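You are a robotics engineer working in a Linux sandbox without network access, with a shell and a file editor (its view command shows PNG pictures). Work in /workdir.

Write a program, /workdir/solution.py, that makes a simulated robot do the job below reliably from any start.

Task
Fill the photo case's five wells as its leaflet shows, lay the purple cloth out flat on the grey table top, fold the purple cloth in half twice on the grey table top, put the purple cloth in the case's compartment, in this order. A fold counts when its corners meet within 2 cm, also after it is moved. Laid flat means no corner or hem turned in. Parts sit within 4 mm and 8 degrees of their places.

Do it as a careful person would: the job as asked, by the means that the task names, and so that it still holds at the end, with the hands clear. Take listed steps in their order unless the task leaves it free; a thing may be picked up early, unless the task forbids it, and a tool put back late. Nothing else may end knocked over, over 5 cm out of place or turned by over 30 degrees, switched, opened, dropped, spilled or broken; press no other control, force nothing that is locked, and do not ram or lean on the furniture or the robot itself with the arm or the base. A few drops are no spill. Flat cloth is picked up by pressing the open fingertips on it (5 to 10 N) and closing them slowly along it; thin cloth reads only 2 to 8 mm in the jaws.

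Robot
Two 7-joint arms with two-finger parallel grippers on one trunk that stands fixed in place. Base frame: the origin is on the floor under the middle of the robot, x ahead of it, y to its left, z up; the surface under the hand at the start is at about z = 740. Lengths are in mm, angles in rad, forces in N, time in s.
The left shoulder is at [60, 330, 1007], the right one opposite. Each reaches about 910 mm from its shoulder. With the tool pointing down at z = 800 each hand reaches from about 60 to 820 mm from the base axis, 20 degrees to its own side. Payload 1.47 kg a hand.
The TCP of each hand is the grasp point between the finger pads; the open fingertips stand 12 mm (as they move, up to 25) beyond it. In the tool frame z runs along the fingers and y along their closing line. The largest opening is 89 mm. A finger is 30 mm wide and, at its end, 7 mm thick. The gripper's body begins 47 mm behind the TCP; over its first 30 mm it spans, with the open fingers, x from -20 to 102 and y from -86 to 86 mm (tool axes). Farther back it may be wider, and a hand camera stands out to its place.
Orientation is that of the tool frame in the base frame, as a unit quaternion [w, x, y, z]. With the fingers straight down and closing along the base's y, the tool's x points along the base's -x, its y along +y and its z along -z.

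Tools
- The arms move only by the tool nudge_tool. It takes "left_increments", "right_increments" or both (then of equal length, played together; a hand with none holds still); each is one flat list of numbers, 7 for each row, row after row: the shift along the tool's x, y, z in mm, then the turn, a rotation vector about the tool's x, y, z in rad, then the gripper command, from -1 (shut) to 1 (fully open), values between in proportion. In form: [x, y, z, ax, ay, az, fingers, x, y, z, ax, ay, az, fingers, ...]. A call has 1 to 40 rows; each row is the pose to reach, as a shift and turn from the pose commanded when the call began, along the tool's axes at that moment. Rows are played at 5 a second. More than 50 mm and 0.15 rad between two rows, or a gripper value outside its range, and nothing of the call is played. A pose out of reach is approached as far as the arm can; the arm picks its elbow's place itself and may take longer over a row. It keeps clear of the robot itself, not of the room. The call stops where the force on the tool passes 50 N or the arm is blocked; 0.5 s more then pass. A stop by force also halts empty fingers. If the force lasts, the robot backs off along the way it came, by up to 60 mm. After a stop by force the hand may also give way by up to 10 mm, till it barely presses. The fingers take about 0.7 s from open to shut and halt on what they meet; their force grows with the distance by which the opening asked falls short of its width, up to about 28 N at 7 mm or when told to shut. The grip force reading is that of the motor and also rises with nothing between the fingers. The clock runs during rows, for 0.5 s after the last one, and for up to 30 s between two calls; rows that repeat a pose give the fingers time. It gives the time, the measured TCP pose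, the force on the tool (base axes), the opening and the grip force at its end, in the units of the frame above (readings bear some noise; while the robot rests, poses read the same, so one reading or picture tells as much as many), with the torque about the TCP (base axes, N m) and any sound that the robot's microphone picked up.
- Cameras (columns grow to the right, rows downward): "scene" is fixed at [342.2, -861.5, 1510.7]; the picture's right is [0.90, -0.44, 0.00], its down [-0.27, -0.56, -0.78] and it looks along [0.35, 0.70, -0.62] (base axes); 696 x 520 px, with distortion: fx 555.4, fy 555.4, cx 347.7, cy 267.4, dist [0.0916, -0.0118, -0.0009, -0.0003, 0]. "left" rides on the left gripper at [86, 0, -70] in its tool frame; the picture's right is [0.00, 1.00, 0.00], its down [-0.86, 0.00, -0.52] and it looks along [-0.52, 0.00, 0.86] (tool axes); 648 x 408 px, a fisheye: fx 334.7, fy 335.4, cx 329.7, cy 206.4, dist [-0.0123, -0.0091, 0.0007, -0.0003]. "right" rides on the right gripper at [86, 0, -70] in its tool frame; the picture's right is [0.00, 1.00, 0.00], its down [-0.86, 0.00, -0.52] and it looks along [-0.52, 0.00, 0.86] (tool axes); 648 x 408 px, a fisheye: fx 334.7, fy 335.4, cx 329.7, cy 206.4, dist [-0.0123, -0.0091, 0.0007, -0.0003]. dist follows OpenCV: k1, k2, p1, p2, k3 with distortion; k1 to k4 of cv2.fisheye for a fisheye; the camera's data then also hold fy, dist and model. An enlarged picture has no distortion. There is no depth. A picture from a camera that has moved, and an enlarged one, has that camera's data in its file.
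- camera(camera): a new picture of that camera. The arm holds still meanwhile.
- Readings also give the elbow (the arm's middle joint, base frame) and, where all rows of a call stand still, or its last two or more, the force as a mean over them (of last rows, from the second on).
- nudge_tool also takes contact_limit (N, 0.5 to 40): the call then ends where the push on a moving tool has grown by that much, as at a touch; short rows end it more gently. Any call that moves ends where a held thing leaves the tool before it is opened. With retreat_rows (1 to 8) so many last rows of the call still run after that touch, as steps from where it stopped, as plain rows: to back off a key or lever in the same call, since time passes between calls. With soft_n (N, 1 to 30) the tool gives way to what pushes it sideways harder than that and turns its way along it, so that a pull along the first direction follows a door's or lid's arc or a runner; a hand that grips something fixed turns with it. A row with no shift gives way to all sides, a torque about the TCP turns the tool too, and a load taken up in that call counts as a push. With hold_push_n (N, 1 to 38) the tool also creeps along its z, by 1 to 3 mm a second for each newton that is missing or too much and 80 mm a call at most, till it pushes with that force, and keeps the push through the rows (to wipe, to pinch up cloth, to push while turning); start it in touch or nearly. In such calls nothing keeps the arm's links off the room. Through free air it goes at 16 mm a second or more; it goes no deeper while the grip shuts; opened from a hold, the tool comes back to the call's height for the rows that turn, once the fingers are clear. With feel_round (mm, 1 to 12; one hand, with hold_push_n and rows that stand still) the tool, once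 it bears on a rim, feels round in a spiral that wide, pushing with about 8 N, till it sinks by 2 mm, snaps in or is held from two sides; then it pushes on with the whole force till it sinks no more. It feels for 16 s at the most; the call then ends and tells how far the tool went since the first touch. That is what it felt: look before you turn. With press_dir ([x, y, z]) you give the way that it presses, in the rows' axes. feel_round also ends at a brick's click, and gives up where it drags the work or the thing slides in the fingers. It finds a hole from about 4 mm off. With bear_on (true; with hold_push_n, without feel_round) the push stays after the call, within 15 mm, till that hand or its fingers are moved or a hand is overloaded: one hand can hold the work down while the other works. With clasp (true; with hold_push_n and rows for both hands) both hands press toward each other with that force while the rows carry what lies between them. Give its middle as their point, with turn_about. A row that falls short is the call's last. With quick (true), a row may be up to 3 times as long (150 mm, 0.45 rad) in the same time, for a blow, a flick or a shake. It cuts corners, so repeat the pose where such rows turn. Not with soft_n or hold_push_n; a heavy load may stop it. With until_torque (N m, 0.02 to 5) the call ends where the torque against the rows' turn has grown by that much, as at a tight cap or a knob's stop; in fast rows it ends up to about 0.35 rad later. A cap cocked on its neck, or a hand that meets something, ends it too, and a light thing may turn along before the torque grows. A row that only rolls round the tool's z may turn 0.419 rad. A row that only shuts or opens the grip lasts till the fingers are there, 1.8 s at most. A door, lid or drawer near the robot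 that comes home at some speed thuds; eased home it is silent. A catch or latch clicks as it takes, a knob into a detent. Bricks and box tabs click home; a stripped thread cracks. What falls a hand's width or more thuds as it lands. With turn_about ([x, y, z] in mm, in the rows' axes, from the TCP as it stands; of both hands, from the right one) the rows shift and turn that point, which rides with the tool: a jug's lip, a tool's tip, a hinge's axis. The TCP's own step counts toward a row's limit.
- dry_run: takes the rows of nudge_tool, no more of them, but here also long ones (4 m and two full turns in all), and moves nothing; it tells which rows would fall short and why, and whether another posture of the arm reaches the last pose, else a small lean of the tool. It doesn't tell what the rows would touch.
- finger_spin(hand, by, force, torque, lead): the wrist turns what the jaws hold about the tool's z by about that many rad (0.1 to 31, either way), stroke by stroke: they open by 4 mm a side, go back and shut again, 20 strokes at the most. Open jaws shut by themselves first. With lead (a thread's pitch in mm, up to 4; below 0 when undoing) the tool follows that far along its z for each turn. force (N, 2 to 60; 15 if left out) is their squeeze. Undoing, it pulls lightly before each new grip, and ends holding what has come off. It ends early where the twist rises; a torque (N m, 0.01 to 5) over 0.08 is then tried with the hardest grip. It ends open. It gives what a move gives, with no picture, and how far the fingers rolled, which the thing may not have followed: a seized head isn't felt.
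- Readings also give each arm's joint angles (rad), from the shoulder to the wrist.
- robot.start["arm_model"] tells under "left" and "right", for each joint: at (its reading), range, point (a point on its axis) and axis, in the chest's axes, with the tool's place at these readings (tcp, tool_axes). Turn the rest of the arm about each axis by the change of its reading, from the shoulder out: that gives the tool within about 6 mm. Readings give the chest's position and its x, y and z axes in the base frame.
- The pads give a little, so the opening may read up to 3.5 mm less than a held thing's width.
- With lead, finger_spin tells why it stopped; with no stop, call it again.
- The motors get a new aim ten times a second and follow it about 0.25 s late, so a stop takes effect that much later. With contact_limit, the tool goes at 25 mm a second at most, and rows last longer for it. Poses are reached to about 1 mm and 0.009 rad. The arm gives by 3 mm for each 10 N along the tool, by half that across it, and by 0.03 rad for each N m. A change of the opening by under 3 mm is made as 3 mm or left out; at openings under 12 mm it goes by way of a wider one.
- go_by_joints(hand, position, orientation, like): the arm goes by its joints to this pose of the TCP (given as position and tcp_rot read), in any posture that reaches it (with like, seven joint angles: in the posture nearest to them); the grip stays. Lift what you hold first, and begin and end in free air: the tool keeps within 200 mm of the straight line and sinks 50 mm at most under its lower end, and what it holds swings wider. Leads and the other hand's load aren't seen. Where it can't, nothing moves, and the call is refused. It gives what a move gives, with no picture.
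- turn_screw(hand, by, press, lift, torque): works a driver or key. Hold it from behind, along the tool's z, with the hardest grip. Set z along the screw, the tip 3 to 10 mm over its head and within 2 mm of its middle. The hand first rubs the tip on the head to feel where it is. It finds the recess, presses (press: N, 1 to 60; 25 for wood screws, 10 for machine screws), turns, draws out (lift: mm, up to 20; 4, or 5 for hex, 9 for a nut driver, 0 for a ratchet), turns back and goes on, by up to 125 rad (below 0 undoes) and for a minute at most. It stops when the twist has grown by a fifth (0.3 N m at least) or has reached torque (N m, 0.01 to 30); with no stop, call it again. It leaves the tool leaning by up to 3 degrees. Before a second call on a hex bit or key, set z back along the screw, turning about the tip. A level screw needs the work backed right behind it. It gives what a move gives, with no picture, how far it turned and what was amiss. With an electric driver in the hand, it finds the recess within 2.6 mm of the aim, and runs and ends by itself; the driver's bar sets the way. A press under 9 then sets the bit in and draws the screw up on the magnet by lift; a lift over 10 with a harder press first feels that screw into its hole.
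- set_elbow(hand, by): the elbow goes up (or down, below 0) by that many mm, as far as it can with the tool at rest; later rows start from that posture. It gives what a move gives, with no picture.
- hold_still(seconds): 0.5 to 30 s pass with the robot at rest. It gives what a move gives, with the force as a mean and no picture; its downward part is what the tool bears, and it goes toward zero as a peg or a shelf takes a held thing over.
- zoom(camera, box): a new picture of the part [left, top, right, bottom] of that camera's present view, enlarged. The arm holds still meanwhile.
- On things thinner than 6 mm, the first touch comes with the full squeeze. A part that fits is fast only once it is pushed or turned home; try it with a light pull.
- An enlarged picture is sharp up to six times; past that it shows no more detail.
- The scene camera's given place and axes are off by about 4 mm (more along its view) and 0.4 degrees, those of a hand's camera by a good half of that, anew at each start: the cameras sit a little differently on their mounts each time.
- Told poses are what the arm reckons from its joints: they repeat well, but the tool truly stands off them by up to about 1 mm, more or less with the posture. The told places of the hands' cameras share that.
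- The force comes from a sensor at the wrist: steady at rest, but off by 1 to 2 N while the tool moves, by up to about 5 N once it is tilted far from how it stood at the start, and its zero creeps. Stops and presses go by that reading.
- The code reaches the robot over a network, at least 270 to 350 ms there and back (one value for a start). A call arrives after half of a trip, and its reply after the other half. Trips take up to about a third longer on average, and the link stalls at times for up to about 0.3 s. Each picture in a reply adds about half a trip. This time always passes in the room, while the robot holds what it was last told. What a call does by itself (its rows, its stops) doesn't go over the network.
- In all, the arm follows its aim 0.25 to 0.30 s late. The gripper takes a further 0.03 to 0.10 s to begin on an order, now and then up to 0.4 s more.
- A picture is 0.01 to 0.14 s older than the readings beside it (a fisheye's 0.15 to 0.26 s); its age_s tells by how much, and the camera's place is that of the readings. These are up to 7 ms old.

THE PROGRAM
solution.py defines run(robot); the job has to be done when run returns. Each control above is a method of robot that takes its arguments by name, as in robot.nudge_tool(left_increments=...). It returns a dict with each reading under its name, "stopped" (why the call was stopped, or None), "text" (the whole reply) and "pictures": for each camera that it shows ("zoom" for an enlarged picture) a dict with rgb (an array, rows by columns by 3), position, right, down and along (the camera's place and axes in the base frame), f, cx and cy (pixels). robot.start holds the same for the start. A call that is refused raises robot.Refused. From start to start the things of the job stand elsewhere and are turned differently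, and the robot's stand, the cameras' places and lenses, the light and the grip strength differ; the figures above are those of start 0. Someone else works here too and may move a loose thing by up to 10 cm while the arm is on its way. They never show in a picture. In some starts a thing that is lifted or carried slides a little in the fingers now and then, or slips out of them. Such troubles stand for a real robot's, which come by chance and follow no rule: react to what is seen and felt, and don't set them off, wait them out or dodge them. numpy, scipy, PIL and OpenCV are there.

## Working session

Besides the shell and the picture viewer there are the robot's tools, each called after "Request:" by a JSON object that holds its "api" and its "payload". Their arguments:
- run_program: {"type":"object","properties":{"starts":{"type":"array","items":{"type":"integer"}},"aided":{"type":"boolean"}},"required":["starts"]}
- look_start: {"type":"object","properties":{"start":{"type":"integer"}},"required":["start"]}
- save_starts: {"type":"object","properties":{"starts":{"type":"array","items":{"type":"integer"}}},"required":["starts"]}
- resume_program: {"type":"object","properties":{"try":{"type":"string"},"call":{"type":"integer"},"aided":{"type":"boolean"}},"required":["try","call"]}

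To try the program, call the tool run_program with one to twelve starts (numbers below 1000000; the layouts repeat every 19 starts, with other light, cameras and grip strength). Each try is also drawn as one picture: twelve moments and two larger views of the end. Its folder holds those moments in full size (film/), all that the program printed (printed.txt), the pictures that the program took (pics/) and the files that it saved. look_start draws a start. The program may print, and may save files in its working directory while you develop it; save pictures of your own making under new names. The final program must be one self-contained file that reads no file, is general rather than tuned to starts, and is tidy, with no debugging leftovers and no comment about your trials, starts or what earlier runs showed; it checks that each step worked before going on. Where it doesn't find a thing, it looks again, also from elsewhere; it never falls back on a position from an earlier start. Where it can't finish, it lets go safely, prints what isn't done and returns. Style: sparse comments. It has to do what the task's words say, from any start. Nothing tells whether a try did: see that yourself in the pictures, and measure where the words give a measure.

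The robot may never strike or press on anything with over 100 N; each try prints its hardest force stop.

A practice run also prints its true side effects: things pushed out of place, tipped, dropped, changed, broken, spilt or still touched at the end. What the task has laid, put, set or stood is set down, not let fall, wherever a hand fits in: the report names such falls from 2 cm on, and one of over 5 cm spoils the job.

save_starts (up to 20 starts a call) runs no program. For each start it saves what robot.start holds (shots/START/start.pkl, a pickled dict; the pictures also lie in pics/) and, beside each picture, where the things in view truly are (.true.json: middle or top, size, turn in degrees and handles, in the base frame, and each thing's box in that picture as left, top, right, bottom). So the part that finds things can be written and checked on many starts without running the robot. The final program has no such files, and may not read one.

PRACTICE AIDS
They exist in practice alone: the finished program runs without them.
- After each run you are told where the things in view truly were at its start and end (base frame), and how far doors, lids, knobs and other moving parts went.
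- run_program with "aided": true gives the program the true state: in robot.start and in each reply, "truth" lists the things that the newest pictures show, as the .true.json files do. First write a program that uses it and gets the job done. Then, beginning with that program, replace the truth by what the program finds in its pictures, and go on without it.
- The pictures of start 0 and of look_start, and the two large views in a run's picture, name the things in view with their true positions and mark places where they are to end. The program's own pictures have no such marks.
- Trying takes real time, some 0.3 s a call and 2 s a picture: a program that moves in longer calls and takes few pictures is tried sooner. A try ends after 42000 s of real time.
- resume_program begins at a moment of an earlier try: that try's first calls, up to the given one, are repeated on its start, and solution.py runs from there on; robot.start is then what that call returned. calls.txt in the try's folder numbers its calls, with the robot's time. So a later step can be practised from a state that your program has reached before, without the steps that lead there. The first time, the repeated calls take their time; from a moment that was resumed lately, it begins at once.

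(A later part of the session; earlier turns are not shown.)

```bash
cd /workdir
python3 story.py '064*' | cut -c1-520; for s in 152 153 155 156 159 161 162 151 158; do echo "== $s"; awk '/PHASE fold the cloth$/{exit} {print}' runs/064_start$s/log.txt | grep -B1 "^survey\|oblong\|^   true" | grep -v "^--" | tail -4 | cut -c1-200; done
```

```text
== runs/064_start151
7/0m  23 | 22/4m s0°(257) 66 | 37/7m s180°(256) 89 z3,0,-1,-3 418,432 | 52/9m s0°(269) 100 z1,0,0,0 487,435 | 67/12m s180° 101 z0,0,-4,-3 485,453 | 83/14m s0°(282) 102 z3,0,0,0 489,468 | 86/15m  102 z3,0,0,0 489,468 | 101/17m dF1 52 | 123/21m F24.3[2.0,4.3]113 36 max256 | 137/22m F1s 51 pairs[5, 7] | 161/28m F23.9[2.3,2.0]151 37 max260 | 172/29m F1s 51 pairs[5, 5] | 197/34m F22.3[3.1,2.3]187 34 max242 | 210/35m F1s 51 pairs[2, 5] | 231/39m F22.3[3.9,2.3]221 37 max256 | 242/40m F1s 50 pairs[1, 2] | 257/44m F2AGAINd1
== runs/064_start152
6/0m  25 | 24/5m s0°!slip(160) 56 | 40/7m s0°(246) 78 | 55/9m s90°!slip 81 | 71/12m s0°(258) 95 z0,0,0,0 475,436 | 87/14m s180° 100 z2,0,0,11 486,459 | 102/16m s0° 101 z0,0,0,9 480,476 | 105/16m  101 z0,0,0,9 480,476 | 120/19m dF1 51 | 145/24m F26.8[3.2,2.4]135 36 max251 | 157/25m F1s 50 pairs[9, 15] | 182/31m F24.4[4.0,2.4]172 34 max195 | 188/31m F1s 34 pairs[6, 15] | 193/31m F1s 34 pairs[6, 15] | 210/36m AGAIN 24 | 229/40m s0°(125) 24 | 246/44m s180°(132) 41 | 262/48m s0°(149) 50 | 277/52m s0°(297) 88 z6,17,0,10 
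== runs/064_start153
7/0m  22 | 24/5m s0°(245) 66 | 40/7m s180°(227) 72 | 55/10m s0°(279) 90 z0,6,1,2 438,431 | 72/13m s0°(295) 102 z0,12,1,4 489,473 | 75/13m  102 z0,12,1,4 489,473 | 93/16m dF1 51 | 119/19m F21.5[1.5,1.5]109 40 max295 | 131/20m F1s 50 pairs[5, 24] | 154/23m F22.3[2.3,2.3]143 40 max305 | 166/24m F1s 49 pairs[8, 22] | 190/28m F22.7[2.7,2.7]180 27 max260 | 203/29m F1s 35 pairs[6, 20] | 215/30m F1s 36 pairs[6, 19] | 230/34m AGAINd0°(301) 50 | 246/38m s0°(316) 51 | 261/41m s0°(318) 87 z0,0,0,3 415,424 | 276/44m s180° 102 z
== runs/064_start154
6/0m  29 | 22/4m s0°(246) 66 | 38/7m s180°(265) 86 z0,0,0,0 445,392 | 54/9m s0°(308) 101 z0,0,0,0 480,474 | 57/10m  101 z0,0,0,0 480,474 | 68/10m d 101 z0,0,2,0 472,488 | 82/13m F1 51 pairs[4, 9] | 105/16m F24.3[3.5,4.3]94 38 max272 | 117/17m F1s 50 pairs[2, 5] | 142/21m F24.9[3.2,4.9]131 35 max247 | 153/22m F1s 51 pairs[1, 5] | 176/26m F22.7[2.7,2.7]165 36 max251 | 189/27m F1s 51 pairs[7, 8] | 213/31m F24.1[2.4,4.1]203 36 max253 | 226/32m F1s 51 pairs[5, 7] | 253/37m F25.7[3.5,5.7]242 35 max244 | 266/38m F1s 51 pa
== runs/064_start155
14/0m  21 | 31/5m s0°(186) 56 | 46/8m  29 | 62/12m s180°(130) 55 | 74/14m s0° 58 | 89/17m s0°(160) 68 | 106/20m s0°!slip 43 | 122/24m s180°(192) 83 | 139/27m s0°(276) 99 z2,22,2,0 482,432 | 155/31m s0°(308) 101 z2,21,0,0 482,468 | 159/31m  101 z2,21,0,0 482,468 | 170/32m d 100 z2,21,0,0 471,476 | 186/35m F1 50 pairs[3, 46] | 211/39m F25.4[3.1,2.7]201 33 max227 | 222/40m F1s 34 pairs[20, 47] | 233/41m F1s 49 pairs[17, 48] | 251/46m F2AGAINd0°[2.7,3.7][2.7,3.7][2.7,3.7](305)[2.7,3.7] 49 max354 | 268/50m s0°(316) 55 |
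== runs/064_start156
6/0m  22 | 23/4m s345°(253) 70 | 38/6m s165°(280) 92 z0,2,1,5 471,436 | 53/8m s345° 102 z0,5,0,0 483,437 | 69/11m s165°(306) 100 z0,8,0,0 483,433 | 83/13m s345° 101 z0,4,0,0 484,432 | 97/16m s165° 92 z0,9,14,0 445,435 | 112/19m s345°(304) 93 z12,21,0,0 444,429 | 128/22m s165° 89 z0,8,27,26 453,411 | 143/24m s345°(294) 93 z9,25,0,0 443,423 | 159/27m O0° 104 z2,1,8,19 486,458 | 179/31m s345°(306) 102 z2,0,0,22 484,463 | 182/31m  102 z2,0,0,22 484,463 | 196/34m dF1 51 | 219/39m F25.2[3.6,4.3]209 35 max227 | 231/40m F1
== runs/064_start157
6/0m  24 | 23/5m s0°(338) 81 | 39/7m s180°(294) 99 z0,12,5,0 472,461 | 43/7m  99 z0,12,5,0 472,461 | 57/8m d 103 z0,7,0,0 480,482 | 72/10m F1 51 pairs[1, 6] | 97/16m F22.8[3.8,2.8]87 34 max227 | 108/17m F1s 50 pairs[1, 2] | 133/21m F24.9[3.1,4.9]123 33 max222 | 144/22m F1s 48 pairs[1, 3] | 159/26m F2AGAINd180°[2.4,2.1][2.4,2.1][2.4,2.1](304)[2.4,2.1] 89 z0,12,0,0 435,426 | 175/30m s0° 102 z9,10,2,0 478,482 | 186/31m s0° 102 z8,11,10,0 473,465 | 201/34m dF1 52 | 224/38m F23.1[3.8,2.8]214 37 max246 | 235/39m F1s 51 p
== runs/064_start158
6/0m  26 | 23/5m s0°(305) 72 | 38/7m s165°(243) 96 z3,0,0,-1 424,461 | 53/9m s0° 103 z1,0,0,0 486,477 | 56/9m  103 z1,0,0,0 486,477 | 74/12m dF1 52 | 101/16m F21.9[1.9,1.9]91 38 max264 | 113/17m F1s 51 pairs[7, 8] | 124/18m F1s 51 pairs[6, 8] | 139/21m AGAINd165°(313) 90 z6,0,0,0 431,422 | 153/23m s0° 104 z8,0,0,0 487,474 | 170/27m s0° 105 z5,0,0,0 484,484 | 185/30m dF1 53 | 207/33m F21.9[1.9,1.9]197 41 max271 | 219/34m F1s 52 pairs[7, 16] | 244/40m F25.7[0.0,1.9]233 45 max320 | 255/41m F1s 51 pairs[3, 20] | 278/46
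== runs/064_start159
6/0m  22 | 23/5m s0°(221) 46 | 38/7m s180°(184) 79 | 50/9m s0° 81 | 65/12m s180°(221) 83 | 83/16m s0°(231) 82 | 98/18m s180°(310) 87 z-15,4,4,31 442,391 | 113/21m s0°(285) 102 z0,8,14,0 478,470 | 117/21m  102 z0,8,14,0 478,470 | 131/24m dF1 52 | 155/28m F21.7[2.4,1.7]145 39 max277 | 166/29m F1s 51 pairs[6, 23] | 189/33m F22.9[3.1,2.9]179 34 max246 | 201/34m F1s 49 pairs[7, 22] | 212/35m F1s 49 pairs[7, 22] | 229/39m AGAINd180°(299) 40 | 249/44m s0°(309) 52 | 267/48m d180°(312) 42 | 284/52m s0°(311) 52 | 302/56m  25
== runs/064_start160
6/0m  23 | 22/4m s0°(292) 78 | STOPPED row 1 steps farther than a row can; nothing moved
== runs/064_start161
7/0m  22 | 23/5m s0°(215) 61 | 40/7m s180°(209) 76 | 55/10m s0°(301) 85 | 69/12m s180° 100 z19,0,0,11 476,457 | 72/12m  100 z19,0,0,11 476,457 | 83/13m d 100 z19,0,0,12 467,480 | 100/16m F1 51 pairs[9, 24] | 122/19m F22.9[3.6,2.9]112 34 max230 | 133/20m F1s 51 pairs[4, 26] | 156/24m F24.3[4.3,4.3]146 33 max229 | 167/25m F1s 51 pairs[3, 25] | 192/31m F24.9[6.8,2.3]182 32 max217 | 203/32m F1s 50 pairs[3, 26] | 224/37m F24.9[4.3,4.9]214 37 max256 | 235/38m F1s 50 pairs[2, 26] | 259/42m F25.2[3.6,3.6]249 33 max224 | 27
== runs/064_start162
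6/0m  20 | 36/6m s180°(304)!snag!snag!snag!slip 62 | 53/9m s0°(238) 99 z0,0,0,0 458,447 | 70/12m s0°(295) 103 z0,0,2,0 483,477 | 73/12m  103 z0,0,2,0 483,477 | 93/15m dF1!snag 52 | 118/18m F22.1[2.1,2.1]108 36 max255 | 129/19m F1s 51 pairs[10, 13] | 159/25m F22.1[2.7,2.1]144!snag 38 max265 | 176/26m F1s!snag 51 pairs[4, 28] | 193/31m F2AGAINd0°[2.7,3.3][2.7,3.3][2.7,3.3](303)[2.7,3.3] 52 max352 | 210/36m s0°(308) 57 | 226/40m s180°(304) 65 | 243/43m s0°!slip(360) 31 | 258/47m s0°(228) 66 | 287/52m d180°(309)!snag!s
== 152
survey [521.3, 201.2] 101.2 [([683.0, 34.0], 0.6), ([694.0, 364.0], 0.0), ([356.0, 379.0], 0.0), ([353.0, 32.0], 0.0)] [338, 339, 343, 346]
   true [[684, 26, 741], [347, 31, 741], [355, 375, 741], [694, 356, 750]] 0.99 752.0 d [337, 344, 340, 330, 480, 476]
  diagonals 481.2 484.6
  oblong [338.3, 338.3, 342.7, 346.7] 3.0 3.1969 -5.3938
== 153
survey [509.5, 105.2] 101.7 [([343.0, -70.0], 0.0), ([679.0, -60.0], 0.4), ([683.0, 278.0], 0.0), ([340.0, 275.0], 0.0)] [345, 337, 339, 346]
   true [[686, 275, 741], [683, -55, 753], [342, -72, 742], [341, 272, 745]] 0.99 753.0 d [330, 342, 344, 345, 489, 473]
  diagonals 480.6 486.1
  oblong [337.5, 338.8, 345.2, 345.7] 3.0 4.9968996 -6.5906997
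== 155
[170] zoom {camera: left, box: [176.0, 29.0, 483.0, 335.0]} real=1.1/1924
survey [452.6, 263.4] 99.5 [([618.0, 95.0], 0.0), ([629.0, 437.0], 0.2), ([290.0, 435.0], 0.0), ([277.0, 94.0], 0.2)] [341, 336, 334, 342]
   true [[290, 435, 743], [285, 104, 762], [619, 98, 741], [629, 433, 741]] 0.97 762.0 d [332, 335, 335, 339, 471, 476]
  oblong [334.0, 335.6, 341.3, 341.8] 4.0 5.0 -7.3938
== 156
survey [518.7, 169.3] 102.3 [([651.0, -34.0], 0.3), ([726.0, 303.0], 0.0), ([394.0, 370.0], 0.8), ([314.0, 37.0], 0.0)] [338, 343, 342, 349]
   true [[319, 38, 743], [652, -29, 741], [726, 300, 741], [394, 355, 763]] 0.99 763.0 d [340, 337, 337, 326, 484, 463]
  diagonals 483.5 486.9
  oblong [338.0, 342.3, 342.9, 349.2] 2.1969 5.7938 -10.7876
== 159
survey [455.9, 259.8] 101.8 [([626.0, 89.0], 0.0), ([633.0, 426.0], 0.2), ([283.0, 433.0], 0.1), ([287.0, 90.0], 0.2)] [339, 342, 344, 344]
   true [[287, 433, 741], [624, 427, 749], [627, 97, 755], [294, 92, 741]] 0.97 755.0 d [337, 330, 333, 341, 478, 470]
  diagonals 481.5 487.1
  oblong [339.1, 342.3, 343.8, 344.6] 3.0 5.0 -6.3938
== 161
[83] zoom {camera: left, box: [196.0, 48.0, 461.0, 313.0]} real=1.2/814
survey [389.6, 42.5] 100.1 [([544.0, -133.0], 0.0), ([574.0, 205.0], 0.4), ([235.0, 223.0], 0.0), ([208.0, -122.0], 0.0)] [334, 341, 341, 341]
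   true [[539, -127, 760], [205, -118, 741], [231, 224, 741], [564, 200, 753]] 0.99 760.0 d [335, 343, 334, 328, 467, 480]
  oblong [334.4, 340.6, 341.3, 341.4] 3.0 5.0 -7.7969
== 162
survey [466.7, 229.4] 103.4 [([635.0, 52.0], 0.2), ([638.0, 404.0], 0.0), ([295.0, 401.0], 0.0), ([298.0, 57.0], 0.0)] [344, 345, 345, 345]
   true [[294, 394, 741], [635, 394, 741], [637, 54, 743], [301, 54, 741]] 0.98 751.0 d [341, 340, 336, 340, 483, 477]
  diagonals 485.4 490.1
  oblong [344.0, 345.1, 345.2, 345.3] 3.0 5.0 -6.1969
== 151
survey [555.4, 117.1] 102.5 [([722.0, -56.0], 0.4), ([726.0, 288.0], 0.0), ([386.0, 289.0], 0.0), ([386.0, -56.0], 0.0)] [341, 343, 344, 346]
   true [[729, 292, 744], [711, -46, 741], [386, -56, 741], [384, 289, 741]] 1.0 756.0 d [338, 325, 345, 345, 489, 468]
  diagonals 482.6 489.0
  oblong [340.9, 343.4, 344.3, 345.4] 2.0 3.0 -9.0
== 158
survey [497.8, 147.2] 103.2 [([329.0, -30.0], 0.0), ([674.0, -21.0], 0.1), ([666.0, 316.0], 0.3), ([327.0, 318.0], 0.0)] [349, 345, 340, 344]
   true [[665, 321, 742], [671, -16, 741], [329, -30, 741], [326, 314, 741]] 0.98 749.0 d [337, 342, 344, 339, 486, 477]
  diagonals 485.6 489.4
  oblong [340.3, 344.8, 344.9, 349.0] 3.0 3.0 -4.2
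```

```bash
cd /workdir && wc -l src/*.py && cat src/base.py src/motion.py
```

```text
   257 src/base.py
   521 src/cloth.py
   185 src/clothplan.py
   127 src/clothsee.py
   106 src/main.py
   243 src/motion.py
   263 src/parts.py
   165 src/partsee.py
   144 src/room.py
   216 src/roomsee.py
  2227 total
from contextlib import suppress
from functools import cache, cached_property
from itertools import islice, permutations, product

import cv2
import numpy as np
from scipy import ndimage
from scipy.interpolate import BPoly
from scipy.spatial import ConvexHull
from scipy.spatial.transform import Rotation

TABLE_Z = 740.0
UP = np.array([0.0, 0.0, 1.0])
MAX_OPENING = 89.0
CAMERA_IN_TOOL = np.array([86.0, 0.0, -70.0])
CAMERA_PITCH = 31.1
GRIPPER_BODY = np.array([[[-24, -52, -90], [24, 52, -47]], [[-58, -20, -123], [-24, 20, -85]],
                         [[-37, -52, -160], [37, 52, -90]], [[-45, -55, -270], [45, 55, -160]],
                         [[74, -14, -101], [110, 14, -68]]], float)


class GiveUp(Exception):
    """A step cannot be finished."""


# ---------------------------------------------------------------- geometry

def norm(v):
    return float(np.linalg.norm(v))


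def unit(v):
    v = np.asarray(v, float)
    return v / np.maximum(np.linalg.norm(v, axis=-1, keepdims=True), 1e-9)


def dot(a, b):
    return (a * b).sum(-1)


def ramp(value, zero, one):
    return np.clip((value - zero) / (one - zero), 0, 1)


def at(xy, z):
    xy = np.asarray(xy, float)[..., :2]
    return np.concatenate([xy, np.broadcast_to(z, xy.shape[:-1])[..., None]], -1)


def heading(degrees):
    a = np.radians(degrees)
    return np.stack([np.cos(a), np.sin(a)], -1)


def bearing(v):
    return float(np.degrees(np.arctan2(v[1], v[0])))


def wrap(degrees):
    return (degrees + 180.0) % 360.0 - 180.0


def left_of(v):
    return np.array([-v[1], v[0]])


def turn(axis, degrees):
    return Rotation.from_rotvec(unit(axis) * np.radians(degrees)).as_matrix()


def angle_between(a, b):
    return float(np.degrees(np.arccos(np.clip(unit(a) @ unit(b), -1, 1))))


def lattice(low, high, step):
    """Points of a grid, x along its columns."""
    return np.dstack(np.meshgrid(np.arange(low[0], high[0], step), np.arange(low[1], high[1], step))).astype(float)


def tool_axes(yaw, pitch=0.0, roll=0.0):
    """Fingers down, the camera facing `yaw`; pitch swings the fingertips toward that heading."""
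    return turn(UP, yaw) @ np.diag([-1.0, 1.0, -1.0]) @ turn([0, 1, 0], -pitch) @ turn([0, 0, 1], roll)


def tip_length(opening):
    """How far the fingertips stand beyond the TCP; the linkage pushes them out as it shuts."""
    return np.sqrt(55.0 ** 2 - (opening / 2 - 8) ** 2) - 29.5


def upper_side(rot):
    """The way from the lower finger to the upper one; nil if they stand about level."""
    return np.sign(rot[2, 1]) * (abs(rot[2, 1]) > 0.25) * rot[:, 1]


def finger_blocks(opening):
    """Pads and links as (low corner, high corner) in the tool's axes."""
    blocks = np.array([[[-15.5, 0, -41], [15.5, 7, 0]], [[-8, 7, -41], [8, 14, -12]],
                       [[-15, 0, -65], [15, 21, -41]], [[-8, 15, -100], [8, 50, -60]]]) + [0, opening / 2, tip_length(opening)]
    return [*blocks, *np.sort(blocks * [1, -1, 1], axis=1)]


def skin(blocks, step):
    """Points over the faces of blocks."""
    points = []
    for low, high in blocks:
        grid = np.stack(np.meshgrid(*[np.linspace(a, b, int(np.ceil((b - a) / step)) + 1) for a, b in zip(low, high)]), -1)
        points.append(grid[((grid == low) | (grid == high)).any(-1)])
    return np.vstack(points)


@cache
def gripper_points(opening):
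    return np.vstack([skin(finger_blocks(opening), 11), skin(GRIPPER_BODY, 24)])


class Prism:
    """The convex hull of some points on the table, up to a height."""

    def __init__(self, points, top):
        self.sides, self.top = ConvexHull(points).equations, top

    def gap(self, points):
        return (np.asarray(points, float)[..., :2] @ self.sides[:, :2].T + self.sides[:, 2]).max(-1)

    def distance(self, points):
        side, above = self.gap(points), points[..., 2] - self.top
        return np.hypot(np.maximum(side, 0), np.maximum(above, 0)) + np.minimum(np.maximum(side, above), 0)


class Box(Prism):
    """An upright box standing on the table; `yaw` is the heading of its length."""

    def __init__(self, centre, yaw, length, width, top=TABLE_Z):
        self.centre, self.yaw, self.top = np.array(centre[:2], float), yaw, top
        self.half = np.array([length, width]) / 2
        self.axes = np.array([heading(yaw), heading(yaw + 90)])

    def point(self, local):
        return self.centre + np.asarray(local, float) @ self.axes

    def local(self, points):
        return (np.asarray(points, float)[..., :2] - self.centre) @ self.axes.T

    def corners(self):
        return self.point(self.half * [[1, 1], [-1, 1], [-1, -1], [1, -1]])

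    def outline(self, per_side=16):
        corners, steps = self.corners(), np.arange(per_side)[:, None, None] / per_side
        return (corners + steps * (np.roll(corners, -1, 0) - corners)).reshape(-1, 2)

    def gap(self, points):
        """Distance from the footprint, negative inside it."""
        over = np.abs(self.local(points)) - self.half
        return np.linalg.norm(np.maximum(over, 0), axis=-1) + np.minimum(over.max(-1), 0)


# ---------------------------------------------------------------- cameras

class View:
    """A picture with its camera model."""

    def __init__(self, picture, tool=None, mount=None, cast=(0, 0, 0)):
        self.rgb = np.ascontiguousarray(picture["rgb"], np.uint8)
        self.size = np.array(self.rgb.shape[1::-1])
        self.cast = cast
        self.told_origin = np.array(picture["position"], float)
        axes = np.array([picture["right"], picture["down"], picture["along"]], float).T
        u, _, vt = np.linalg.svd(axes)
        self.told_axes = u @ vt
        self.focal = np.array([picture["f"], picture.get("fy", picture["f"])], float)
        self.centre = np.array([picture["cx"], picture["cy"]], float)
        self.model = picture.get("model")
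        self.dist = np.array(picture.get("dist", np.zeros(5)), float)
        self.tool = tool
        self.remount(mount)

    def remount(self, mount):
        self.origin, self.axes = self.told_origin, self.told_axes
        if mount is not None and self.tool is not None:
            tool_rot = self.tool[1]
            self.origin = self.told_origin + tool_rot @ mount[:3]
            self.axes = Rotation.from_rotvec(tool_rot @ mount[3:] / 1000).as_matrix() @ self.told_axes

    @cached_property
    def raw_tone(self):
        red, green, blue = cv2.split(np.log((cv2.GaussianBlur(self.rgb.astype(np.float32), (0, 0), 0.8) + 8) / 160))
        tone = cv2.merge([red - green, green - blue, (red + green + blue) / 3])
        for block in [*finger_blocks(self.tool[2]), GRIPPER_BODY[0]] if self.tool else []:
            points = self.tool[0] + skin([block + [[-1], [1]]], 15) @ self.tool[1].T
            hull = cv2.convexHull(np.int32(np.clip(self.project(points), -9999, 9999)))
            cv2.fillConvexPoly(tone, hull, (np.nan,) * 3)
        return tone

    def tone_at(self, pixels):
        """Logs of red over green, green over blue and brightness; NaN outside the picture and on the gripper."""
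        flat = np.asarray(pixels, np.float32).reshape(-1, 2)
        rows = np.zeros((len(flat) // 1024 + 1, 1024, 2), np.float32)
        rows.reshape(-1, 2)[:len(flat)] = np.clip(flat, -9, 9999)
        tone = cv2.remap(self.raw_tone, rows, None, cv2.INTER_LINEAR, borderValue=(np.nan,) * 3)
        return tone.reshape(-1, 3)[:len(flat)].reshape(np.shape(pixels)[:-1] + (3,)) - np.float32(self.cast)

    def tone(self, points):
        return self.tone_at(self.project(points))

    def _spread(self, theta):
        k, t2 = self.dist, theta * theta
        return 1 + t2 * (k[0] + t2 * (k[1] + t2 * (k[2] + t2 * k[3])))

    def _distort(self, xy):
        k1, k2, p1, p2, k3 = self.dist
        x, y = xy[..., 0], xy[..., 1]
        r2 = np.minimum(x * x + y * y, 1.5)
        gain = 1 + r2 * (k1 + r2 * (k2 + r2 * k3))
        return np.stack([x * gain + 2 * p1 * x * y + p2 * (r2 + 2 * x * x),
                         y * gain + p1 * (r2 + 2 * y * y) + 2 * p2 * x * y], -1)

    def project(self, points):
        local = (np.asarray(points, float) - self.origin) @ self.axes
        if self.model == "fisheye":
            radius = np.maximum(np.hypot(local[..., 0], local[..., 1]), 1e-9)
            theta = np.minimum(np.arctan2(radius, local[..., 2]), 1.6)
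            xy = local[..., :2] * (theta * self._spread(theta) / radius)[..., None]
        else:
            xy = local[..., :2] / np.maximum(local[..., 2:], 1e-3)
            if self.model is not None:
                xy = self._distort(xy)
        return xy * self.focal + self.centre

    def rays(self, pixels):
        seen = (np.asarray(pixels, float) - self.centre) / self.focal
        if self.model == "fisheye":
            radius = np.maximum(np.linalg.norm(seen, axis=-1, keepdims=True), 1e-9)
            theta = radius
            for _ in range(8):
                theta = radius / self._spread(theta)
            local = np.concatenate([seen / radius * np.sin(theta), np.cos(theta)], -1)
        else:
            xy = seen
            if self.model is not None:
                for _ in range(8):
                    xy = xy + seen - self._distort(xy)
            local = np.concatenate([xy, np.ones_like(xy[..., :1])], -1)
        world = local @ self.axes.T
        return world / np.linalg.norm(world, axis=-1, keepdims=True)

    def on_plane(self, pixels, z):
        ray = self.rays(pixels)
        return self.origin + ray * (z - self.origin[2]) / np.minimum(ray[..., 2:], -1e-3)


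def largest_blob(mask):
    labels, count = ndimage.label(mask)
    return labels == 1 + np.argmax(np.bincount(labels.ravel())[1:]) if count else mask > 0


def disc(radius):
    return cv2.getStructuringElement(cv2.MORPH_ELLIPSE, (2 * radius + 1, 2 * radius + 1))


# ---------------------------------------------------------------- motion

UPPER_ARM, FOREARM, WRIST = (52.5, 293.0), (77.5, 342.5), (76.0, 246.0)
TOOL_BALLS = np.array([[0, 0, 5, 18], [0, 35, -55, 30], [0, -35, -55, 30], [0, 25, -120, 42], [0, -25, -120, 42], [-35, 0, -104, 22],
                       [92, 0, -85, 24], [55, 0, -95, 22], [0, 0, -180, 55], [0, 0, -240, 55]], float)


class Posture:
    """An arm with its elbow straight up, for one pose of the tool or a stack of them."""

    def __init__(self, hand, position, rot):
        self.shoulder, self.position, self.rot = hand.shoulder, np.asarray(position, float), rot
        upper, fore, along = np.hypot(*UPPER_ARM), np.hypot(*FOREARM), rot[..., 2]
        back = self.position - WRIST[1] * along - hand.shoulder
        hinge = unit(np.cross(UP, back))
        for _ in range(6):
            self.wrist = back + WRIST[0] * unit(np.cross(hinge, along))
            out, length = unit(at(self.wrist, 0)), np.linalg.norm(self.wrist, axis=-1)
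            slope = np.arccos(self.wrist[..., 2] / length)
            lift, drop = (np.arccos(np.clip((a * a + length ** 2 - b * b) / (2 * a * length), -1, 1))
                          for a, b in ((upper, fore), (fore, upper)))
            tilt = slope + drop + np.arctan2(*FOREARM)
            self.forearm = at(out * np.sin(tilt)[..., None], np.cos(tilt))
            before, hinge = hinge, unit(np.cross(self.forearm, along))
        self.elbow = upper * at(out * np.sin(slope - lift)[..., None], np.cos(slope - lift))
        level, lean = np.cross(UP, out), slope - lift - np.arctan2(*UPPER_ARM)
        twist = np.arctan2(dot(np.cross(level, hinge), self.forearm), dot(level, hinge))
        bend = np.arccos(np.clip(dot(self.forearm, along), -1, 1))
        self.roll = np.arctan2(-dot(hinge, rot[..., 0]), -dot(hinge, rot[..., 1]))
        self.joints = np.stack([hand.sense * np.arctan2(out[..., 1], out[..., 0]), lean, 0 * lean, tilt - lean,
                                hand.sense * twist, bend, hand.sense * self.roll], -1)
        # Radians to spare before a joint's end or a singularity.
        self.ease = np.min([2.9 - np.abs(self.roll), bend - 0.2, 2.45 - bend, 1.9 - np.abs(twist),
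                            tilt - lean - 0.75, 3.12 - tilt + lean, 100 * dot(before, hinge) - 99], axis=0)

    @cached_property
    def balls(self):
        """Rows of centre and radius that cover the arm: the gripper first, the upper arm last."""
        arm = [(self.wrist - reach * self.forearm, 60) for reach in range(0, 301, 60)]
        arm += [(self.elbow * share, 75) for share in (1, 0.66, 0.33, 0)]
        return np.vstack([np.c_[self.position + TOOL_BALLS[:, :3] @ self.rot.T, TOOL_BALLS[:, 3]],
                          [np.r_[self.shoulder + centre, radius] for centre, radius in arm]])


def ball_gap(first, second):
    return float((np.linalg.norm(first[:, None, :3] - second[:, :3], axis=2) - first[:, 3:] - second[:, 3]).min())


class Hand:
    def __init__(self, side, start):
        self.side = side
        model = start["arm_model"][side]
        self.shoulder, self.sense = np.add(model["point"][0], start["chest position"]), np.sign(model["axis"][0][2])
        self.mount, self.cast = np.zeros(6), np.zeros(3)
        self.lens = start["pictures"][side]
        self.read(start)
        self.opening = self.width

    def read(self, reply):
        w, x, y, z = reply[self.side + "_tcp_rot"]
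        self.rot = Rotation.from_quat([x, y, z, w]).as_matrix()
        self.pos = np.array(reply[self.side + "_position"], float)
        self.force = np.array(reply[self.side + "_ft_force"], float)
        self.width = float(reply[self.side + "_width"])
        self.elbow = np.array(reply[self.side + "_elbow"], float) - self.shoulder
        self.joints = np.array(reply[self.side + "_joint angles"], float)
        self.roll = self.sense * self.joints[6]

    def reaches(self, position, rot, spare=0.0):
        return Posture(self, position, rot).ease > spare

    def viewpoint(self):
        """The camera as it stands now, for aiming; it holds no present picture."""
        axes = self.rot @ turn([0, 1, 0], -CAMERA_PITCH)
        return View(dict(self.lens, position=self.pos + self.rot @ CAMERA_IN_TOOL,
                         right=axes[:, 1], down=-axes[:, 0], along=axes[:, 2]))

    def view(self, picture):
        return View(picture, (self.pos, self.rot, self.width), self.mount, self.cast)

    def yaw(self):
        return bearing(self.rot[:, 1]) - 90

    def twist(self, pose=None):
        """The yaw of a pose or of the present one, counted from the arm's own bearing and kept off the wrist's stop."""
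        position, rot, *_ = pose or (self.pos, self.rot)
        return np.clip((bearing(rot[:, 1]) - 90 - bearing(position - self.shoulder)) % 360, 60, 300)

    def fingertips(self):
        return self.pos + tip_length(20) * self.rot[:, 2]

    def rest(self, pose=None):
        return self.shoulder + [310, 100 * np.sign(self.shoulder[1]), 25], tool_axes(self.twist(pose)), None

    def vantage(self, target, distance, yaw, pitch=0, off=22):
        """A pose near that yaw in which the camera sees the target, `off` degrees from the fingers' line."""
        axis = at(left_of(self.shoulder - target), 0)
        ways = product((0, 15, -15, 30, -30, 45), range(-180, 180, 20))
        for lean, swerve in sorted(ways, key=lambda way: 3 * abs(way[0]) + abs(way[1])):
            rot = turn(axis, lean) @ tool_axes(yaw + swerve, pitch)
            posture = Posture(self, target - rot @ (CAMERA_IN_TOOL + distance * turn([0, 1, 0], -off)[:, 2]), rot)
            if posture.ease > 0 and norm(posture.wrist[:2]) > 190:
                return posture.position, rot
        raise GiveUp(f"the {self.side} hand cannot get a view of {np.round(target)}")

    def turn_between(self, roll_now, rot_from, position, rot_to):
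        """Split a turn into a swing of the tool's z and the roll that stays off the wrist's stop."""
        axis = np.cross(rot_from[:, 2], rot_to[:, 2])
        swing = unit(axis) * np.arctan2(norm(axis), rot_from[:, 2] @ rot_to[:, 2])
        swung = Rotation.from_rotvec(swing).as_matrix() @ rot_from
        roll = np.arctan2(rot_to[:, 0] @ swung[:, 1], rot_to[:, 0] @ swung[:, 0])
        if abs(roll) > 0.15:
            roll += 2 * np.pi * np.round((Posture(self, position, rot_to).roll - roll_now - roll) / (2 * np.pi))
        return swing, roll, roll_now + roll


class Robot:
    """Moves and pictures in the base frame."""

    def __init__(self, api):
        self.api = api
        self.left, self.right = self.hands = Hand("left", api.start), Hand("right", api.start)

    def note(self, reply):
        self.left.read(reply)
        self.right.read(reply)
        return reply

    def play(self, tracks, **options):
        """Play rows of (position, axes, opening) per hand; False if a call was cut short."""
        count = len(next(iter(tracks.values())))
        first = 0
        while first < count:
            rows, last = {hand: [] for hand in tracks}, first
            while last < min(count, first + 40):
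                steps = {hand: np.r_[hand.rot.T @ (track[last][0] - hand.pos),
                                     Rotation.from_matrix(hand.rot.T @ track[last][1]).as_rotvec(),
                                     np.clip(2 * track[last][2] / MAX_OPENING - 1, -1, 1)]
                         for hand, track in tracks.items()}
                if max(norm(step[3:6]) for step in steps.values()) > 2.9:
                    break
                for hand, step in steps.items():
                    rows[hand] += np.round(step, 5).tolist()
                    hand.opening = tracks[hand][last][2]
                last += 1
            reply = self.note(self.api.nudge_tool(**{hand.side + "_increments": rows[hand] for hand in rows}, **options))
            if reply["stopped"] or any(norm(hand.pos - track[last - 1][0]) > 16 for hand, track in tracks.items()):
                return False
            first = last
        return True

    def rows(self, paths, speed=240.0, spin=0.72):
        """Rows that take hands together through waypoints (position, axes, opening); None keeps a value."""
        tracks = {hand: [] for hand in paths}
        state = {hand: (hand.pos, hand.rot, hand.opening, hand.roll) for hand in paths}
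        for index in range(len(next(iter(paths.values())))):
            legs, count = {}, 1
            for hand, path in paths.items():
                pos, rot, opening, wrist = state[hand]
                goal = [old if new is None else new for old, new in zip(state[hand], path[index])]
                shift = np.asarray(goal[0], float) - pos
                swing, roll, wrist = hand.turn_between(wrist, rot, pos + shift, goal[1])
                legs[hand] = (pos, shift, rot, swing, roll, opening, goal[2] - opening)
                state[hand] = (pos + shift, goal[1], goal[2], wrist)
                count = max(count, int(np.ceil(5 * max(norm(shift) / speed, np.hypot(norm(swing), roll) / spin))))
            for hand, (pos, shift, rot, swing, roll, opening, spread) in legs.items():
                for s in np.arange(1, count + 1) / count:
                    axes = Rotation.from_rotvec(swing * s).as_matrix() @ rot @ turn(UP, np.degrees(roll * s))
                    tracks[hand].append((pos + shift * s, axes, opening + spread * s))
        return tracks

    def follow(self, paths, speed=240.0, settle=1, **options):
        return self.play({hand: track + track[-1:] * settle for hand, track in self.rows(paths, speed).items()}, **options)

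    def rearrange(self, goals, again=True):
        """Take hands to their goals and an idle one to rest, in the order that keeps the arms apart."""
        def nearest(paths):
            balls = [[Posture(hand, *row[:2]).balls for row in track] for hand, track in self.rows(paths).items()]
            return round(min(30, *map(ball_gap, *balls)) / 3)

        stay, goals = (None, None, None), {hand: goals.get(hand) or hand.rest() for hand in self.hands}
        orders = [{hand: [goals[hand]] for hand in self.hands}]
        orders += [{first: [goals[first], stay], second: [stay, goals[second]]} for first, second in (self.hands, self.hands[::-1])]
        orders += [{hand: [hand.rest(), hand.rest(goals[hand]), *path] for hand, path in order.items()} for order in orders]
        if self.follow(max(orders, key=nearest)):
            return True
        say("  REARRANGE FAILED")
        for hand in 2 * self.hands:
            if again and norm(hand.pos - hand.rest()[0]) > 20:
                self.move(hand, at(hand.pos, max(hand.pos[2], TABLE_Z + 180)))
                self.swing_to(hand, *hand.rest()[:2])
        return again and self.rearrange(goals, False)

    def move(self, hand, position=None, rot=None, opening=None, **options):
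        return self.follow({hand: [(position, rot, opening)]}, **options)

    def travel(self, hand, position, rot, opening=None, floor=TABLE_Z + 130):
        """Go there by way of a height at which the hand clears what is on the table."""
        path = [(at(hand.pos, floor), None, None)] if hand.pos[2] < floor - 1 else []
        if position[2] < floor:
            path.append((at(position, floor), rot, opening))
        return self.follow({hand: path + [(position, rot, opening)]})

    def swing_to(self, hand, position, rot):
        """Go by the joints to that pose with the elbow up, if there is a way."""
        x, y, z, w = Rotation.from_matrix(rot).as_quat()
        with suppress(self.api.Refused):
            self.note(self.api.go_by_joints(hand=hand.side, position=position.tolist(), orientation=[w, x, y, z],
                                            like=Posture(hand, position, rot).joints.tolist()))

    def untangle(self, hand):
        """In free air, bring an elbow that has drifted round back to the top."""
        upright = Posture(hand, hand.pos, hand.rot)
        with suppress(self.api.Refused):
            if norm(hand.elbow - upright.elbow) > 80:
                self.note(self.api.set_elbow(hand=hand.side, by=float(max(upright.elbow[2] - hand.elbow[2], 10))))
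        if norm(hand.elbow - upright.elbow) > 110 or abs(hand.joints[2]) > 1.0:
            self.swing_to(hand, upright.position, upright.rot)

    def grip(self, hands, opening, rows=1, settle=1, **options):
        """Open or shut; of jaws held aslant the lower finger stays in its place."""
        tracks = {}
        for hand in hands:
            widths = np.interp(range(1, rows + settle + 1), (0, rows), (hand.opening, opening))
            tracks[hand] = [(hand.pos + upper_side(hand.rot) * (max(width, 4) - max(hand.opening, 4)) / 2, hand.rot, width)
                            for width in widths]
        return self.play(tracks, **options)

    def look(self, hand, bare=False):
        """A wide picture; unless bare, the gripper is masked in it."""
        picture = self.api.camera(camera=hand.side)["pictures"][hand.side]
        return View(picture, cast=hand.cast) if bare else hand.view(picture)

    def zoom(self, hand, centre, radius):
        """An enlarged picture of the ball of that radius round `centre`."""
        aim = hand.viewpoint()
        pixels, size = aim.project(centre + radius * heading(np.arange(0, 360, 45)) @ aim.axes[:, :2].T), aim.size
        low = np.clip(pixels.min(0), 0, size - 40)
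        box = np.r_[low, np.clip(pixels.max(0), low + 39, size - 1)]
        picture = self.api.zoom(camera=hand.side, box=np.round(box).tolist())["pictures"]["zoom"]
        return hand.view(picture)
```

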